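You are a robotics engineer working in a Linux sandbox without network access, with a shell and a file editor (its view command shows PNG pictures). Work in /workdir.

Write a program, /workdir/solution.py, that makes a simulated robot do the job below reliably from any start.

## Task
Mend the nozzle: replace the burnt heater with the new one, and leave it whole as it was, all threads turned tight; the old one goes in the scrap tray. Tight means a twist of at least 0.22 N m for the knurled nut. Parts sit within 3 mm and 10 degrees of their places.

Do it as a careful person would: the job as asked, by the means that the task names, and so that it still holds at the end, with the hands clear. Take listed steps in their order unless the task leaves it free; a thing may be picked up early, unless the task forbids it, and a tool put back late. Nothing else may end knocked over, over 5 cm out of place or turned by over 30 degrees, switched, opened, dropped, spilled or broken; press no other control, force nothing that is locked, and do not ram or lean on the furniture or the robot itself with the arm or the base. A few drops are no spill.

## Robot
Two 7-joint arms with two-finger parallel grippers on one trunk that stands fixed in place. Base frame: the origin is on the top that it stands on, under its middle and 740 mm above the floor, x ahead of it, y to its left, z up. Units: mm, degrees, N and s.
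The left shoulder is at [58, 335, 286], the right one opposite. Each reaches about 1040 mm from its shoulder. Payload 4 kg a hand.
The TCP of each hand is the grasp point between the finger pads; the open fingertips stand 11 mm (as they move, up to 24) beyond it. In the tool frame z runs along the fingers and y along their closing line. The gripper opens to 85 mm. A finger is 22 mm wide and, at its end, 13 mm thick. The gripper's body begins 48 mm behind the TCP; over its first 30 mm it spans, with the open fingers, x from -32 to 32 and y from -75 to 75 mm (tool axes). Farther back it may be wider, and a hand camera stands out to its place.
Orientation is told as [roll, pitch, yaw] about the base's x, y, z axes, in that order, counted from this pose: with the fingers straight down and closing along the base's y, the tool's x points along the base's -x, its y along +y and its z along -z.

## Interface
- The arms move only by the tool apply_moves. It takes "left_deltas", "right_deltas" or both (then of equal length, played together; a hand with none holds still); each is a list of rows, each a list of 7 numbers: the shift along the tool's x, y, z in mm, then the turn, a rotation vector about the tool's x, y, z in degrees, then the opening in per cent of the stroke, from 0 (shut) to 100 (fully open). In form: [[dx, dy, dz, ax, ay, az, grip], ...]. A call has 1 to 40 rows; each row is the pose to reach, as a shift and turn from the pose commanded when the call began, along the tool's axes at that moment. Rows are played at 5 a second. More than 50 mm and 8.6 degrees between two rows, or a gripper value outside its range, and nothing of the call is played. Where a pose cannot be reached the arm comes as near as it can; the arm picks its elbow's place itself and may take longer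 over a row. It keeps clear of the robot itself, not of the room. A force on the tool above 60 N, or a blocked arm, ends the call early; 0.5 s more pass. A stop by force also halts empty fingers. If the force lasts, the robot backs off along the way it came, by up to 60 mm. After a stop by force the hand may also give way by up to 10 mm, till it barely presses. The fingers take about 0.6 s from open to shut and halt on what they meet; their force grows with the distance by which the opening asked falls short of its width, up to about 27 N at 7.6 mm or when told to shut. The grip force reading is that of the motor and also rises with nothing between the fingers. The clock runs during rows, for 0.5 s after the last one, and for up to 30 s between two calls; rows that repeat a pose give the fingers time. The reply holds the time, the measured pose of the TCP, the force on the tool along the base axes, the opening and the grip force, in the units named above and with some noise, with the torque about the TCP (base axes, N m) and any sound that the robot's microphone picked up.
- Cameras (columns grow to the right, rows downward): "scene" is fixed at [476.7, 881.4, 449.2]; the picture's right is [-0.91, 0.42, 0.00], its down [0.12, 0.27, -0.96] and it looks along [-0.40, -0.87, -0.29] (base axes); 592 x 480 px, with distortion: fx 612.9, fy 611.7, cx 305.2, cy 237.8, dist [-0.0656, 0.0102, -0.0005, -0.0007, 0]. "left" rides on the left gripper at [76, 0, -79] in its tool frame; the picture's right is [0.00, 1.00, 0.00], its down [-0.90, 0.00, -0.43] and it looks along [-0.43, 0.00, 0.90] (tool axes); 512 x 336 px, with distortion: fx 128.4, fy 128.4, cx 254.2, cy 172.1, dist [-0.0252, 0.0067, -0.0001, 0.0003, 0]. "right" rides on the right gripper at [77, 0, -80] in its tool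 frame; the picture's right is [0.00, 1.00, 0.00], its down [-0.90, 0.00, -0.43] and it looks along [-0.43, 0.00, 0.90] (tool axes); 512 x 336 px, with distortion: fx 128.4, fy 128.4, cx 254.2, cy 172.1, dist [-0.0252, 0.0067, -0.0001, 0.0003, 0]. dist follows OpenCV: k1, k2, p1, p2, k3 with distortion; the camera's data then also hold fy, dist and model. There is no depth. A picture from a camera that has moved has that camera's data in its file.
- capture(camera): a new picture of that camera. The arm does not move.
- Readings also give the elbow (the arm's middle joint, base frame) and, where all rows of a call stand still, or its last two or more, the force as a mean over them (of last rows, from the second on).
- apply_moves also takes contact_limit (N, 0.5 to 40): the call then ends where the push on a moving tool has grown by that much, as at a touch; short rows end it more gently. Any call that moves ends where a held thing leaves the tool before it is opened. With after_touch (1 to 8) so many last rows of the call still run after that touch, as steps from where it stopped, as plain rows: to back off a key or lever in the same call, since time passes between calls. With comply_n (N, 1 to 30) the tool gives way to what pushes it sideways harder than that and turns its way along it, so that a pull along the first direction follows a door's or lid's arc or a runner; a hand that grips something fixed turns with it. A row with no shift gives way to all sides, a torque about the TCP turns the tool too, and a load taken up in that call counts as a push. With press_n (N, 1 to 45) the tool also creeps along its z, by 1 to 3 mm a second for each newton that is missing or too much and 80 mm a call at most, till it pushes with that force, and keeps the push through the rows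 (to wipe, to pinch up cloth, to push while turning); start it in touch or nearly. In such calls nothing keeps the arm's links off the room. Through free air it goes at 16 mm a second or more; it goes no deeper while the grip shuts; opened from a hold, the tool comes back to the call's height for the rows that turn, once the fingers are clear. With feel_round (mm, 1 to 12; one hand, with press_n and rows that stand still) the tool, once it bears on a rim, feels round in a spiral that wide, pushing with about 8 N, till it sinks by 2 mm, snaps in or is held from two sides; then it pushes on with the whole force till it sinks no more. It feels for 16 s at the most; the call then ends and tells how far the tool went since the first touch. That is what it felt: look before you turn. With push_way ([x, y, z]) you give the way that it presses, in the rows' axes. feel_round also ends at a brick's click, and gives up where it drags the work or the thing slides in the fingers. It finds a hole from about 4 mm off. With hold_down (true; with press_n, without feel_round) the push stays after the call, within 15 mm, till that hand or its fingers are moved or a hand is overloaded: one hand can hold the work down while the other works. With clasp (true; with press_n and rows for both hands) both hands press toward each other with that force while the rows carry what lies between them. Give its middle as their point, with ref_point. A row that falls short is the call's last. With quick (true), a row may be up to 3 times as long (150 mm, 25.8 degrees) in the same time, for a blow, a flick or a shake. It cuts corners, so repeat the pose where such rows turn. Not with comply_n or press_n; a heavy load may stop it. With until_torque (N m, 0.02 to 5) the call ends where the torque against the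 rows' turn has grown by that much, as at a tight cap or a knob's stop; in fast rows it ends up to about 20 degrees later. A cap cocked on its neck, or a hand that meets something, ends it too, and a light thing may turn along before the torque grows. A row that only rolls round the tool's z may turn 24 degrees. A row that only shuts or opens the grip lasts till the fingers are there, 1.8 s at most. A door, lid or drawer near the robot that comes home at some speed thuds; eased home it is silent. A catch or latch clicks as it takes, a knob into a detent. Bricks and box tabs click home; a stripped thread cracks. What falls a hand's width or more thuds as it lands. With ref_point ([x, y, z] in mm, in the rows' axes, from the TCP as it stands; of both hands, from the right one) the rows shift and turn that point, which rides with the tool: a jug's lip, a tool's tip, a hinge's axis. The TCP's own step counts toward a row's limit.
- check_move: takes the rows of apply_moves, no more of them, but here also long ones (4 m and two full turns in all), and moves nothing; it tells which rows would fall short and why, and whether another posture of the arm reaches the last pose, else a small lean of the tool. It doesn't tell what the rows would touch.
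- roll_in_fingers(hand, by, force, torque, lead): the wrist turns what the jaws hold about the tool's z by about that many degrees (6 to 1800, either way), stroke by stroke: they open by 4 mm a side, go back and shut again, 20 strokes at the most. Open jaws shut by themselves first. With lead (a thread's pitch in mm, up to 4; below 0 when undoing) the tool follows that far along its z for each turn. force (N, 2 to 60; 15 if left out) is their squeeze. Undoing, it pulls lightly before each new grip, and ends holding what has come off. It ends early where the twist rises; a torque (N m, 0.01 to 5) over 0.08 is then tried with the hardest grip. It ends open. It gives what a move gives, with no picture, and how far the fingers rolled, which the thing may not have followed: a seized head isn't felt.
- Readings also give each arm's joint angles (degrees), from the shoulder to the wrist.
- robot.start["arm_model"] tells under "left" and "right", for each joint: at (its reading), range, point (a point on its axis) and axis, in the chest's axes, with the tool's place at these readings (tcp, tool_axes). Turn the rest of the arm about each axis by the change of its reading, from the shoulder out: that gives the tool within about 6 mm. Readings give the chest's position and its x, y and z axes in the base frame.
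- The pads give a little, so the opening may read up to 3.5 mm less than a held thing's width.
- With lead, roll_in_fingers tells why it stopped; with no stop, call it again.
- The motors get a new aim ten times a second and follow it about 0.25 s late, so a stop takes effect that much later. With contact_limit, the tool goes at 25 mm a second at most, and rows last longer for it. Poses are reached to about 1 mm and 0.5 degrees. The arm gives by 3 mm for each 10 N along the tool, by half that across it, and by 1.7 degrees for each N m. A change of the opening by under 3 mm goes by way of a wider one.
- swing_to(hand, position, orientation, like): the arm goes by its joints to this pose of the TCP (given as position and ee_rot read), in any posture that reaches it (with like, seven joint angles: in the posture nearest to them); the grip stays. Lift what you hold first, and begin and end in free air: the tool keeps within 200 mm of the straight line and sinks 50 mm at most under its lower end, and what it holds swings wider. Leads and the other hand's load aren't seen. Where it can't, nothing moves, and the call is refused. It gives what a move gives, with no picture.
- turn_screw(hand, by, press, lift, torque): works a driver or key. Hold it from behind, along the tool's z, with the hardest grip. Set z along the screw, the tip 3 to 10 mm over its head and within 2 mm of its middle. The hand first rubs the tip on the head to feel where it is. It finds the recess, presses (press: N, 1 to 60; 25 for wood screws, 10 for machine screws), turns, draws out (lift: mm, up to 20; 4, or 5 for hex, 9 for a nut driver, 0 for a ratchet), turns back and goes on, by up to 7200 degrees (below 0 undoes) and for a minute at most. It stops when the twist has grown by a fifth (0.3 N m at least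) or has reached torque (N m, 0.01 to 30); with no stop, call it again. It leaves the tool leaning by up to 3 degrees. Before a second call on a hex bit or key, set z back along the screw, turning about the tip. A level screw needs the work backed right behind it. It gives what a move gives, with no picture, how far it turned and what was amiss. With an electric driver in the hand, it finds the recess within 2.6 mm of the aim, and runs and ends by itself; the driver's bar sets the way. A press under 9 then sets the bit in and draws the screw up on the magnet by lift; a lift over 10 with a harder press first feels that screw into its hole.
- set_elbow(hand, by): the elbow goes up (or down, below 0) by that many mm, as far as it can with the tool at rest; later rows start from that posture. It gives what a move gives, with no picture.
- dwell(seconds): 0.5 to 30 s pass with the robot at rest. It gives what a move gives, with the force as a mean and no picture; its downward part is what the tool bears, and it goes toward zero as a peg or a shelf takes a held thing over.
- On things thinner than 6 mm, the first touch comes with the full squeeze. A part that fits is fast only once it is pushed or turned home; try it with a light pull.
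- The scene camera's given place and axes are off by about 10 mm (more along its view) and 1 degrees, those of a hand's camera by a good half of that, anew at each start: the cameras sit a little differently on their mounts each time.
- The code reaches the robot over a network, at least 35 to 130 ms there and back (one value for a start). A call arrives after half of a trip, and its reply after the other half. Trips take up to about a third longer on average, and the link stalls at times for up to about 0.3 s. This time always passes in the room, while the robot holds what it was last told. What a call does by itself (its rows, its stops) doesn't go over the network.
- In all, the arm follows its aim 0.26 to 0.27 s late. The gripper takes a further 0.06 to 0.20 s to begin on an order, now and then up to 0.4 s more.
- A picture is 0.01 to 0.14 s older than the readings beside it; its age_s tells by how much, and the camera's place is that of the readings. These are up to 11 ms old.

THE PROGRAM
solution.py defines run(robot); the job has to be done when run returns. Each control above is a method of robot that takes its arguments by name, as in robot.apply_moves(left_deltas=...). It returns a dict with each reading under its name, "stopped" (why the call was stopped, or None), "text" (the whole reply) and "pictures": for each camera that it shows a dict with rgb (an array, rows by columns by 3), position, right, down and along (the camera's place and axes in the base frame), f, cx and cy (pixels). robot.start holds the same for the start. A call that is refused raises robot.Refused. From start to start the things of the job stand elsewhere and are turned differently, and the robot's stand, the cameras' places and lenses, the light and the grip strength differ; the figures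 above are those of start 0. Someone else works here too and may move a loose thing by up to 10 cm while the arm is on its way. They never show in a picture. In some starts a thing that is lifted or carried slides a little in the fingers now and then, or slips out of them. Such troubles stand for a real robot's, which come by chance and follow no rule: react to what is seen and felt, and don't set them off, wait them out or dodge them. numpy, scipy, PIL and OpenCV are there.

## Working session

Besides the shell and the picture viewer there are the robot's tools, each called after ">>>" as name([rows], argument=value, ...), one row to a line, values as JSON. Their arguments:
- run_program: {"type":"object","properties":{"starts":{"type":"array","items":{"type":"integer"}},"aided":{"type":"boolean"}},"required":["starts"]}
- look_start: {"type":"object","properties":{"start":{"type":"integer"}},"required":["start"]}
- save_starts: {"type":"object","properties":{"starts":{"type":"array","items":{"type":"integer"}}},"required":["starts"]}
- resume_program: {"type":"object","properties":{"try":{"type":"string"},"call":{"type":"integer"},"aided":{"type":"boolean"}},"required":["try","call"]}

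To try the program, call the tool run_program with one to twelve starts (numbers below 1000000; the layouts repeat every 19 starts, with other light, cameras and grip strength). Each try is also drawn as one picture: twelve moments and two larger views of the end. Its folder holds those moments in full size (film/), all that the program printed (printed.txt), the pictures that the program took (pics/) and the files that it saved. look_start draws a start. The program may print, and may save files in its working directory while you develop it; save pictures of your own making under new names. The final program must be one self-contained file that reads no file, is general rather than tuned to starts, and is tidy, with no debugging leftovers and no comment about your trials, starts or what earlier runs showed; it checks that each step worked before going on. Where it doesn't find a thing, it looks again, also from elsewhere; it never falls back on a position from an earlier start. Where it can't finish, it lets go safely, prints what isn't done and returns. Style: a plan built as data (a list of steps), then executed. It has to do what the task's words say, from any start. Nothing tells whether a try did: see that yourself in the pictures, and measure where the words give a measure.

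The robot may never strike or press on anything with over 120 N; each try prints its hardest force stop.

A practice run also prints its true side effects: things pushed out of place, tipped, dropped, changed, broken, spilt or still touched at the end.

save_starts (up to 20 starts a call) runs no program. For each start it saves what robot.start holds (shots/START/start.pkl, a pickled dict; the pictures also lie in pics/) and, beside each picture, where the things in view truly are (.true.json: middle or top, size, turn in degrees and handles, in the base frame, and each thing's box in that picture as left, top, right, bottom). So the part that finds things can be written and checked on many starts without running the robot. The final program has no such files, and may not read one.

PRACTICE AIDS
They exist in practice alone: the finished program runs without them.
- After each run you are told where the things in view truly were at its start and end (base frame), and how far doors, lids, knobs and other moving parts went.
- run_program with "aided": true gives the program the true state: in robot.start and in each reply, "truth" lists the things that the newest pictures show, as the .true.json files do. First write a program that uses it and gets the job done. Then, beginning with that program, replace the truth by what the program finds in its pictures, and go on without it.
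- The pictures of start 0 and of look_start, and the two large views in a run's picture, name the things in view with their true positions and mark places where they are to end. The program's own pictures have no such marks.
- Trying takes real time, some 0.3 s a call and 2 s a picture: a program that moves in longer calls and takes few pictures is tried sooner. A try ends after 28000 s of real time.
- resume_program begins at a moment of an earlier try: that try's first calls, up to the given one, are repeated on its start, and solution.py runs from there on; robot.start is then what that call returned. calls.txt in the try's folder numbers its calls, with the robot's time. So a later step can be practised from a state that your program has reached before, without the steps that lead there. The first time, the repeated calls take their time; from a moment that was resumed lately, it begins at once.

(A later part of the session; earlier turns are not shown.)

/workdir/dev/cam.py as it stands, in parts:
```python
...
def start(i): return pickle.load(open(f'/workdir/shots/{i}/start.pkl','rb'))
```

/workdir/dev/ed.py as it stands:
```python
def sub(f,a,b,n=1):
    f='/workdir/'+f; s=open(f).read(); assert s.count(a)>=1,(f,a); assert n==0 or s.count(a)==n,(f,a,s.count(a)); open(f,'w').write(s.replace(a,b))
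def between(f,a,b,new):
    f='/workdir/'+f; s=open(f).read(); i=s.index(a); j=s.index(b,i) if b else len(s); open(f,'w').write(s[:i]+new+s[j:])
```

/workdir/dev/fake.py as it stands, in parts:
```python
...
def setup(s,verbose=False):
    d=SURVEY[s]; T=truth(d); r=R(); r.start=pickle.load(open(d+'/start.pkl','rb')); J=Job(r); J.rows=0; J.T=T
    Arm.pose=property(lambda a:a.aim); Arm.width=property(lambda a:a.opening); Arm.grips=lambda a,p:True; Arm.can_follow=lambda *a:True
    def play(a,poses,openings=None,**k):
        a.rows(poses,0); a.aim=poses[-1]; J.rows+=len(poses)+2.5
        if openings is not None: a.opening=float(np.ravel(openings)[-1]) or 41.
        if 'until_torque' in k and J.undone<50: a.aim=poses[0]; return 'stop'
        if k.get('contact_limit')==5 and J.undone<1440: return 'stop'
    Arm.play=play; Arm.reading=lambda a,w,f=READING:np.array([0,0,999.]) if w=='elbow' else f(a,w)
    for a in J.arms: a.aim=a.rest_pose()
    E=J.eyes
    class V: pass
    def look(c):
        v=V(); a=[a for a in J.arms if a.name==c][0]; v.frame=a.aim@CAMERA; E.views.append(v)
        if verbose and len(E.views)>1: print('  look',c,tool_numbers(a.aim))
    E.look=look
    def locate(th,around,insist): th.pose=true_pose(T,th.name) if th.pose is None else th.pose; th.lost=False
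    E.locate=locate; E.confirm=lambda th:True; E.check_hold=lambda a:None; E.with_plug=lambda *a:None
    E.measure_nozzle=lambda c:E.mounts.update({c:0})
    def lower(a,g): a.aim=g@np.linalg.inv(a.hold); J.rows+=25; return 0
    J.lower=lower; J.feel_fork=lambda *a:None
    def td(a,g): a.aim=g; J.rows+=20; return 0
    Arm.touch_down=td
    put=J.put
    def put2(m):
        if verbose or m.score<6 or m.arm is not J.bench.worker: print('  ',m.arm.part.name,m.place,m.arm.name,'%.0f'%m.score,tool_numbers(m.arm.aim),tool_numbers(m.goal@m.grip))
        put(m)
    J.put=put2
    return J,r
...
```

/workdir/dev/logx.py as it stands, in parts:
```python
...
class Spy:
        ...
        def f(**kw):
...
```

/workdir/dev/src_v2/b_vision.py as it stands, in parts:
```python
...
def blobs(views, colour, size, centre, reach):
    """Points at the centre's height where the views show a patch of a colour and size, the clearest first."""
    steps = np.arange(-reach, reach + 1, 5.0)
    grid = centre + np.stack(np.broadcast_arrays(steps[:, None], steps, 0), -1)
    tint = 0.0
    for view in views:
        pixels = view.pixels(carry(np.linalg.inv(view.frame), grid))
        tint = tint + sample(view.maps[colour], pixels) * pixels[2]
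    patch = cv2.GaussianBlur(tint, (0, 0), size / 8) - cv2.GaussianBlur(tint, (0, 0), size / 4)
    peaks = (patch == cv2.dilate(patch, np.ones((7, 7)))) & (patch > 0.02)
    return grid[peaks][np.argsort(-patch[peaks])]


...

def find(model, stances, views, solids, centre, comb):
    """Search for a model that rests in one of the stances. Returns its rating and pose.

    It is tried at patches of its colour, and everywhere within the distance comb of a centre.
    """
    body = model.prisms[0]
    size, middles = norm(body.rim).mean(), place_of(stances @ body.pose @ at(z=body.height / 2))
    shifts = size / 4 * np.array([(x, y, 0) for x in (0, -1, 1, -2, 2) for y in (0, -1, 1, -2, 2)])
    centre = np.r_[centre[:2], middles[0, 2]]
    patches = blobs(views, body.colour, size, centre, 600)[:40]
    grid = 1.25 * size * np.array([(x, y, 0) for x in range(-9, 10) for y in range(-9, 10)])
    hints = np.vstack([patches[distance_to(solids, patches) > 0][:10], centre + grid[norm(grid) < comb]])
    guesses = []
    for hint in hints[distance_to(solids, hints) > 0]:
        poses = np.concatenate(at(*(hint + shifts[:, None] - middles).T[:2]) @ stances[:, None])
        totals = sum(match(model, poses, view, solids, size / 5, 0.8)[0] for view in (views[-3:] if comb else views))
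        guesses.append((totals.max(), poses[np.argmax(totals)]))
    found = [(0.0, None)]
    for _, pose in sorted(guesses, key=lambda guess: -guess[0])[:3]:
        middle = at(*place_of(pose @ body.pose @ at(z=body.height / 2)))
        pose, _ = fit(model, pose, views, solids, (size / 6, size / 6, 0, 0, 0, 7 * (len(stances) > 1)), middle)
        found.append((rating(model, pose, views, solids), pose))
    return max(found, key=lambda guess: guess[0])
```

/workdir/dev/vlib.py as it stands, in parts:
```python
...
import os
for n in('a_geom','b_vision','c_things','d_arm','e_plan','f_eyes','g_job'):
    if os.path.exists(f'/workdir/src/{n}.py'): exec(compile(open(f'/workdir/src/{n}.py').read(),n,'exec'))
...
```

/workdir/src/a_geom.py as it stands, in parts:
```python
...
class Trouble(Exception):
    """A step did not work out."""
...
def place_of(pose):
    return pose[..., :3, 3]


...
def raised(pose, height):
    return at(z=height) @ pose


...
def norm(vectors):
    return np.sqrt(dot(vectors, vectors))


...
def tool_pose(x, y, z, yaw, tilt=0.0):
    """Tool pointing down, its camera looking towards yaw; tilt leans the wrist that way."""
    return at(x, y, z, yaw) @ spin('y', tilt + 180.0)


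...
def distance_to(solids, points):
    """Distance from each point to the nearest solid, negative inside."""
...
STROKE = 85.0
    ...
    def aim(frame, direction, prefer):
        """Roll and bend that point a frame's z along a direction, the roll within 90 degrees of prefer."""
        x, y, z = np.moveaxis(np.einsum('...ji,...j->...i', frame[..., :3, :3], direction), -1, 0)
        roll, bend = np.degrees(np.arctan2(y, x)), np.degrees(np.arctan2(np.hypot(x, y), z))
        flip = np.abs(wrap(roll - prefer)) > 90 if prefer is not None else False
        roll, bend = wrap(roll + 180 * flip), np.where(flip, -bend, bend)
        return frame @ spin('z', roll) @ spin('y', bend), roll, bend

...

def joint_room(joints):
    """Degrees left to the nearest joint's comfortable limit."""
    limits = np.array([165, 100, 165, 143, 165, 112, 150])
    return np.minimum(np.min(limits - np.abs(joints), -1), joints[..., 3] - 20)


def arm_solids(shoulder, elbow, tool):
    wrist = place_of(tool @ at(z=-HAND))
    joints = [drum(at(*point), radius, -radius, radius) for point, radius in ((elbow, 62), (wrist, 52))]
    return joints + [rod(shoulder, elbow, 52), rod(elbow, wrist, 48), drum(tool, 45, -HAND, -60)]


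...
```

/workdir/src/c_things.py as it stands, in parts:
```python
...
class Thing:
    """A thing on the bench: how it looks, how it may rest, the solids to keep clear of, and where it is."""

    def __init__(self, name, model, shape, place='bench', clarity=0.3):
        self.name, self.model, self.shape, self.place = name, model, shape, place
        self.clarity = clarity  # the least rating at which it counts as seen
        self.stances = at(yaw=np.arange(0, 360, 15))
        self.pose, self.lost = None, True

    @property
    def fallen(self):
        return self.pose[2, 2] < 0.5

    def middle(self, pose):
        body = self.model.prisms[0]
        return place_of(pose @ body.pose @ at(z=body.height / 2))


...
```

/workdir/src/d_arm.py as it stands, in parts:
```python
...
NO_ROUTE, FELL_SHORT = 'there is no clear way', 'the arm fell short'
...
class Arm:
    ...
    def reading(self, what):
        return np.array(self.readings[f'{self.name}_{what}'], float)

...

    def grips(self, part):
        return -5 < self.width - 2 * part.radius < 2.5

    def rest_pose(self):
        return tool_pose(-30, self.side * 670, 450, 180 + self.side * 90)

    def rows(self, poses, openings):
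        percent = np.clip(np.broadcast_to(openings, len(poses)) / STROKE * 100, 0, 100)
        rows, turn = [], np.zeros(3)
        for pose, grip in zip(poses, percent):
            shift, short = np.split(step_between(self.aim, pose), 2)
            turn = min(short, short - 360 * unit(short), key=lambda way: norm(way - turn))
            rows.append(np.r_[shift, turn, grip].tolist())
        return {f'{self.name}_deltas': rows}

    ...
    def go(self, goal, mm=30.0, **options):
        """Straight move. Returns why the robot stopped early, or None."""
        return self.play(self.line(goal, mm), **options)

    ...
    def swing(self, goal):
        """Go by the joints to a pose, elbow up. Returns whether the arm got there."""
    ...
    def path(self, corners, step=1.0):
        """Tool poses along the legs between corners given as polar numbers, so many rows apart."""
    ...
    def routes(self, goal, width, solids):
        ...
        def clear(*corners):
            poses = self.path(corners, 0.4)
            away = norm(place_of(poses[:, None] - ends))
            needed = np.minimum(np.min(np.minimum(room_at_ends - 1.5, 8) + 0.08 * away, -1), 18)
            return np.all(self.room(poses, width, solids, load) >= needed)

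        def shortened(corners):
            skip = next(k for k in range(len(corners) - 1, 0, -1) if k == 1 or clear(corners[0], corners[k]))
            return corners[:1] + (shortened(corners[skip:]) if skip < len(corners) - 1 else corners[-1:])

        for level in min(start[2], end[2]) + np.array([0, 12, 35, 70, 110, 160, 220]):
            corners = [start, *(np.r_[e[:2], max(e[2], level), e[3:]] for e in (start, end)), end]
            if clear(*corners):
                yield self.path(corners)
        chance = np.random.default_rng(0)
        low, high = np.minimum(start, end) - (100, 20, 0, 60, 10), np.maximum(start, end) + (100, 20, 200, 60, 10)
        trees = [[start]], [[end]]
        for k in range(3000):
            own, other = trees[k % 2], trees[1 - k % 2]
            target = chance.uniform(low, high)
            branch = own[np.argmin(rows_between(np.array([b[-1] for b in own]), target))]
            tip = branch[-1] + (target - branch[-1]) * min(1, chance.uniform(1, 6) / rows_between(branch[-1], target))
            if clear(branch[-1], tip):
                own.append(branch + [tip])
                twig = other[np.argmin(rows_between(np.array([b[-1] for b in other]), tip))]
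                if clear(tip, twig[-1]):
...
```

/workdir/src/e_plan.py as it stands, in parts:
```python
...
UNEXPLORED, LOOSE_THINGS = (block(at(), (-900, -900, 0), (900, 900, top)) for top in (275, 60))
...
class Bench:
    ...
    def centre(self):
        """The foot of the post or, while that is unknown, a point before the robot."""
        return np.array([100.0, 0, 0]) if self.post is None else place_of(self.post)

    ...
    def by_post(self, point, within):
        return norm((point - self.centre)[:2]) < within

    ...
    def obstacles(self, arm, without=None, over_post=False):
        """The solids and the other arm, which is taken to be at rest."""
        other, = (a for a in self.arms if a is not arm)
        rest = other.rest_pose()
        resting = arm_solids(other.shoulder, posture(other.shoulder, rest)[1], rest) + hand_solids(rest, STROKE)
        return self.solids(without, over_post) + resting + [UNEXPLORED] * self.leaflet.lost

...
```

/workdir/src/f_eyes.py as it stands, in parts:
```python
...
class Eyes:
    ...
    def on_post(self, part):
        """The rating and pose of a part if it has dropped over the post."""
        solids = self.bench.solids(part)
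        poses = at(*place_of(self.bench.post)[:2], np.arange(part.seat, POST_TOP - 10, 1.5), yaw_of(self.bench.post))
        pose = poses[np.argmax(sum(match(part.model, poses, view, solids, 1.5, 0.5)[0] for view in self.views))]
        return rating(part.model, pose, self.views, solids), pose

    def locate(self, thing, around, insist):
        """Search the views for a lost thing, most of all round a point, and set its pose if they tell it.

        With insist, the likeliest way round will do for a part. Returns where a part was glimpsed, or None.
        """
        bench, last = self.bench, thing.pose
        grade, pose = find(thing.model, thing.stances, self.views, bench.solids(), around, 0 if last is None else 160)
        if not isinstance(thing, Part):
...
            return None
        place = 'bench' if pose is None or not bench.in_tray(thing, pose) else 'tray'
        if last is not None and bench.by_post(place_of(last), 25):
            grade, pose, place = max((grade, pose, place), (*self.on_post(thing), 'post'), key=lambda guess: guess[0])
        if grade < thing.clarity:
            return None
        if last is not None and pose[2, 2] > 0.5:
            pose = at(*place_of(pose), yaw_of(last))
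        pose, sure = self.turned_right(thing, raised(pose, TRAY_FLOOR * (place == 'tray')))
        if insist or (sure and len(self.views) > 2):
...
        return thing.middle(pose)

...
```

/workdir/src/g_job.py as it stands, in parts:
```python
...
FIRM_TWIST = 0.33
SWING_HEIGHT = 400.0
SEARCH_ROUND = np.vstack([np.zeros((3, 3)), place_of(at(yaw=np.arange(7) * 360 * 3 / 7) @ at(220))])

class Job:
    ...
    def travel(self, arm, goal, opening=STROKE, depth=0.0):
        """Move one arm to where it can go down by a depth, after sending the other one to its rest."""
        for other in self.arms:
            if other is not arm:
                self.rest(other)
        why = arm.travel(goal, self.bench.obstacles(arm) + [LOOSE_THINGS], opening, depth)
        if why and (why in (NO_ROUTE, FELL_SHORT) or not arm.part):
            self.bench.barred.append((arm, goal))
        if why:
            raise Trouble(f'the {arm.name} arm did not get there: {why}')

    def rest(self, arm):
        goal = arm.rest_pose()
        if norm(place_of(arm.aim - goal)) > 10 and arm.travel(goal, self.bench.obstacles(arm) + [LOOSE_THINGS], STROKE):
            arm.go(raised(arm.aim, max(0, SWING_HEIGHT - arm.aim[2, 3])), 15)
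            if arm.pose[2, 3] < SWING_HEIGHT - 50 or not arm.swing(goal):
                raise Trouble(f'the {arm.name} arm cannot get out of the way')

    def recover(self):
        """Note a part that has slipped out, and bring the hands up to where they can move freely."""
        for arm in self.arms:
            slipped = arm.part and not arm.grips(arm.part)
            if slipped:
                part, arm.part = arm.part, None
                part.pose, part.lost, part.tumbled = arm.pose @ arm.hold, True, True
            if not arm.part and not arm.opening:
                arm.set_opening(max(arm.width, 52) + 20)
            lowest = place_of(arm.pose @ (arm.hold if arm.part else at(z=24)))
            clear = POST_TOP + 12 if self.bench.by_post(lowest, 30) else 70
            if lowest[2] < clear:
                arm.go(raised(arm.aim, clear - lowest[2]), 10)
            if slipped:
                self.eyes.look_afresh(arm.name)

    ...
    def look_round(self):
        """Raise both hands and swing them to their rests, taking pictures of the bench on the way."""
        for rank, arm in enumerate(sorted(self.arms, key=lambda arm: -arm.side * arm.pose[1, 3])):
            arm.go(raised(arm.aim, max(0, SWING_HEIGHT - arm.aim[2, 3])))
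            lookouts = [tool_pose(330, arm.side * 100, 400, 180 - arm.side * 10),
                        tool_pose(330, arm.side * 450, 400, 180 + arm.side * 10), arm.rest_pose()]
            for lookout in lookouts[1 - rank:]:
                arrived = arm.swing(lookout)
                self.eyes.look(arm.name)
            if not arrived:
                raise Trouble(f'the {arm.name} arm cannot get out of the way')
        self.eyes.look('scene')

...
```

```bash
cd /workdir
cat > /tmp/e3.py <<'E'
exec(open('/workdir/dev/ed.py').read())
A,B,C,D,E,F,G=('src/'+n+'.py' for n in('a_geom','b_vision','c_things','d_arm','e_plan','f_eyes','g_job'))
between(A,"def joint_room(","def arm_solids",'''def joint_room(joints):
    """Degrees left to the nearest joint's comfortable limit, or to where the elbow or the wrist would bend backwards."""
    limits = np.array([165, 100, 165, 143, 165, 112, 150])
    wrist_bend = joints[..., 5] * np.cos(np.radians(joints[..., 4]))
    return np.min([np.min(limits - np.abs(joints), -1), joints[..., 3] - 20, wrist_bend - 8], 0)


''')
sub(D,'''        for level in min(start[2], end[2]) + np.array([0, 12, 35, 70, 110, 160, 220]):
            corners = [start, *(np.r_[e[:2], max(e[2], level), e[3:]] for e in (start, end)), end]
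            if clear(*corners):
                yield self.path(corners)
''','''        for level in min(start[2], end[2]) + np.array([0, 12, 35, 70, 110, 160, 220]):
            leave, reach = (np.r_[e[:2], max(e[2], level), e[3:]] for e in (start, end))
            upright = [np.r_[leave[:4], 0], np.r_[reach[:4], 0]]
            for between in [[], upright][:1 + (abs(start[4]) + abs(end[4]) > 5)]:
                if clear(start, leave, *between, reach, end):
                    yield self.path([start, leave, *between, reach, end])
''')
sub(D,"for k in range(3000):","for k in range(1500):")
sub(D,'''    def grips(self, part):''','''    @property
    def wrist_flipped(self):
        """Whether the wrist is bent backwards; only a swing brings it round again."""
        return self.reading('joint angles')[5] < 0

    def grips(self, part):''')
sub(D,'''    def rows(self, poses, openings):''','''    def high_poses(self):
        """Poses high over the bench, from its middle round to the arm's rest."""
        return [tool_pose(330, self.side * 100, SWING_HEIGHT, 180 - self.side * 10),
                tool_pose(330, self.side * 450, SWING_HEIGHT, 180 + self.side * 10), self.rest_pose()]

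    def rows(self, poses, openings):''')
sub(D,"NO_ROUTE, FELL_SHORT","SWING_HEIGHT = 400.0\nNO_ROUTE, FELL_SHORT")
sub(G,"SWING_HEIGHT = 400.0\n","")
sub(G,'''            lookouts = [tool_pose(330, arm.side * 100, 400, 180 - arm.side * 10),
                        tool_pose(330, arm.side * 450, 400, 180 + arm.side * 10), arm.rest_pose()]
            for lookout in lookouts[1 - rank:]:
''','''            for lookout in arm.high_poses()[1 - rank:]:
''')
sub(G,'''            if other is not arm:
                self.rest(other)
''','''            if other is not arm or (arm.wrist_flipped and not arm.part):
                self.rest(other)
''')
between(G,"    def rest(self, arm):","    def recover(",'''    def rest(self, arm):
        """Take an arm out of the way, by swinging its joints if no path leads there."""
        _, halfway, goal = arm.high_poses()
        solids = self.bench.obstacles(arm) + [LOOSE_THINGS]

        def rests():
            return norm(place_of(arm.aim - goal)) < 10 and not arm.wrist_flipped

        if not rests():
            arm.travel(halfway if arm.wrist_flipped else goal, solids, STROKE)
        if not rests():
            arm.go(raised(arm.aim, max(0, SWING_HEIGHT - arm.aim[2, 3])), 15)
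        for way in [goal], [halfway, goal], arm.high_poses():
            if not rests() and arm.pose[2, 3] > SWING_HEIGHT - 50:
                for pose in way:
                    arm.swing(pose)
        if not rests():
            raise Trouble(f'the {arm.name} arm cannot get out of the way')

''')
# search near where the part was last
between(B,"def find(","    body = model.prisms[0]",'''def find(model, stances, views, solids, origin, reach, comb_at=None):
    """Search within reach of an origin for a model that rests in one of the stances. Returns its rating and pose.

    It is tried at patches of its colour and, if a point comb_at is given, everywhere round that.
    """
''')
between(B,"    centre = np.r_[centre[:2]","    guesses = []",'''    hints = blobs(views, body.colour, size, np.r_[origin[:2], middles[0, 2]], reach)[:40]
    hints = hints[distance_to(solids, hints) > 0][:10]
    if comb_at is not None:
        grid = 1.25 * size * np.array([(x, y, 0) for x in range(-9, 10) for y in range(-9, 10)])
        hints = np.vstack([hints, np.r_[comb_at[:2], middles[0, 2]] + grid[norm(grid) < 160]])
''')
sub(B,"for view in (views[-3:] if comb else views))","for view in recent)")
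sub(B,"    guesses = []\n","    guesses, recent = [], views if comb_at is None else views[-3:]\n")
sub(B,"& (patch > 0.02)","& (patch > 0.02) & (norm(grid - centre) < reach)")
sub(F,'''        grade, pose = find(thing.model, thing.stances, self.views, bench.solids(), around, 0 if last is None else 160)
''','''        if last is None:
            grade, pose = find(thing.model, thing.stances, self.views, bench.solids(), bench.centre, 650)
        else:
            grade, pose = find(thing.model, thing.stances, self.views, bench.solids(), place_of(last), 330, around)
''')
sub(F,'''        if last is not None and bench.by_post(place_of(last), 25):
            grade, pose, place = max((grade, pose, place), (*self.on_post(thing), 'post'), key=lambda guess: guess[0])
''','''        if last is not None and bench.by_post(place_of(last), 25):
            grade_on_post, pose_on_post = self.on_post(thing)
            if grade_on_post > max(grade - 0.1, thing.clarity):
                grade, pose, place, thing.tumbled = grade_on_post, pose_on_post, 'post', False
''')
sub('dev/fake.py',"if w=='elbow' else f(a,w)","if w=='elbow' else np.ones(7) if w=='joint angles' else f(a,w)")
E
python /tmp/e3.py && export OMP_NUM_THREADS=1 && python dev/fake.py 2>&1 | tail -60; sed -n '/def locate/,/def confirm/p' src/f_eyes.py
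```

```text
0 right [130. 390.] [ 80. 100.] rows 2013.5 2s
1 left [330. 590.] [ 170. -150.] rows 2000.5 2s
   new heater bench right -10 [  64. -503.  127.   70.  -30.] [ -15. -173.   57.  -40.  -30.]
2 left [160. 240.] [ 170. -250.] rows 2623.0 7s
3 left [160. 240.] [ 170. -250.] rows 2332.0 5s
4 left [330. 590.] [ 170. -150.] rows 1974.5 2s
5 left [330. 590.] [ 170. -150.] rows 1987.5 3s
6 right [130. 390.] [130. 150.] rows 2042.5 2s
7 right [130. 390.] [130. 100.] rows 1913.5 2s
   new heater post right 3 [ 114.   18.  129. -140.   -0.] [170. 250. 109. -96.  -0.]
8 right [120. 200.] [170. 250.] rows 2279.0 4s
9 right [120. 200.] [170. 250.] rows 2377.0 4s
10 right [130. 390.] [ 80. 100.] rows 1997.5 2s
   new heater post left 3 [  97. -226.  129. -150.   -0.] [ 120. -100.  109.   74.   -0.]
11 left [330. 590.] [ 120. -100.] rows 2018.5 2s
12 right [140. 400.] [ 80. 150.] rows 1996.5 2s
13 right [120. 260.] [130. 200.] rows 2179.0 3s
   new heater bench right -8 [ 141. -542.  129.  110.  -15.] [ 259. -106.   59. -180.  -15.]
14 left [160. 240.] [ 170. -250.] rows 2735.0 7s
15 left [330. 590.] [ 120. -100.] rows 1946.5 2s
16 right [130. 390.] [ 30. 100.] rows 2046.5 7s
17 left [330. 590.] [ 120. -100.] rows 1944.5 2s
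18 left [340. 600.] [ 230. -250.] rows 1987.5 3s
    def locate(self, thing, around, insist):
        """Search the views for a lost thing, most of all round a point, and set its pose if they tell it.

        With insist, the likeliest way round will do for a part. Returns where a part was glimpsed, or None.
        """
        bench, last = self.bench, thing.pose
        if last is None:
            grade, pose = find(thing.model, thing.stances, self.views, bench.solids(), bench.centre, 650)
        else:
            grade, pose = find(thing.model, thing.stances, self.views, bench.solids(), place_of(last), 330, around)
        if not isinstance(thing, Part):
            thing.pose, thing.lost = (pose, False) if grade > thing.clarity else (last, True)
            return None
        place = 'bench' if pose is None or not bench.in_tray(thing, pose) else 'tray'
        if last is not None and bench.by_post(place_of(last), 25):
            grade_on_post, pose_on_post = self.on_post(thing)
            if grade_on_post > max(grade - 0.1, thing.clarity):
                grade, pose, place, thing.tumbled = grade_on_post, pose_on_post, 'post', False
        if grade < thing.clarity:
            return None
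        if last is not None and pose[2, 2] > 0.5:
            pose = at(*place_of(pose), yaw_of(last))
        pose, sure = self.turned_right(thing, raised(pose, TRAY_FLOOR * (place == 'tray')))
        if insist or (sure and len(self.views) > 2):
            thing.pose, thing.place, thing.lost, thing.tumbled = pose, place, False, False
        return thing.middle(pose)

    def confirm(self, thing):
```

```bash
cd /workdir && ls && wc -l src/*.py && cat dev/build.sh && ls runs | tail -30
```

```text
dev
pics
runs
shots
solution.py
src
start0
  211 src/a_geom.py
  204 src/b_vision.py
  118 src/c_things.py
  227 src/d_arm.py
  227 src/e_plan.py
  153 src/f_eyes.py
  385 src/g_job.py
 1525 total
#!/bin/bash
# build.sh final|shadow [extra dev files]
cd /workdir
case $1 in
final) cat src/*.py > solution.py;;
shadow) cat src/*.py dev/logx.py dev/shadow.py ${@:2} > solution.py;;
esac
python -c "import ast;ast.parse(open('solution.py').read())"
013_start7
013_start8
013_start9
014_start11
014_start12
014_start13
014_start14
014_start15
014_start17
015_start1
016_start1
017_start16
017_start2
017_start8
018_start2
019_start1
020_start1
021_start1
022_start1
023_start0
023_start2
024_start27
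024_start31
024_start33
024_start35
025_start8
026_start1
026_start27
026_start33
026_start37
```

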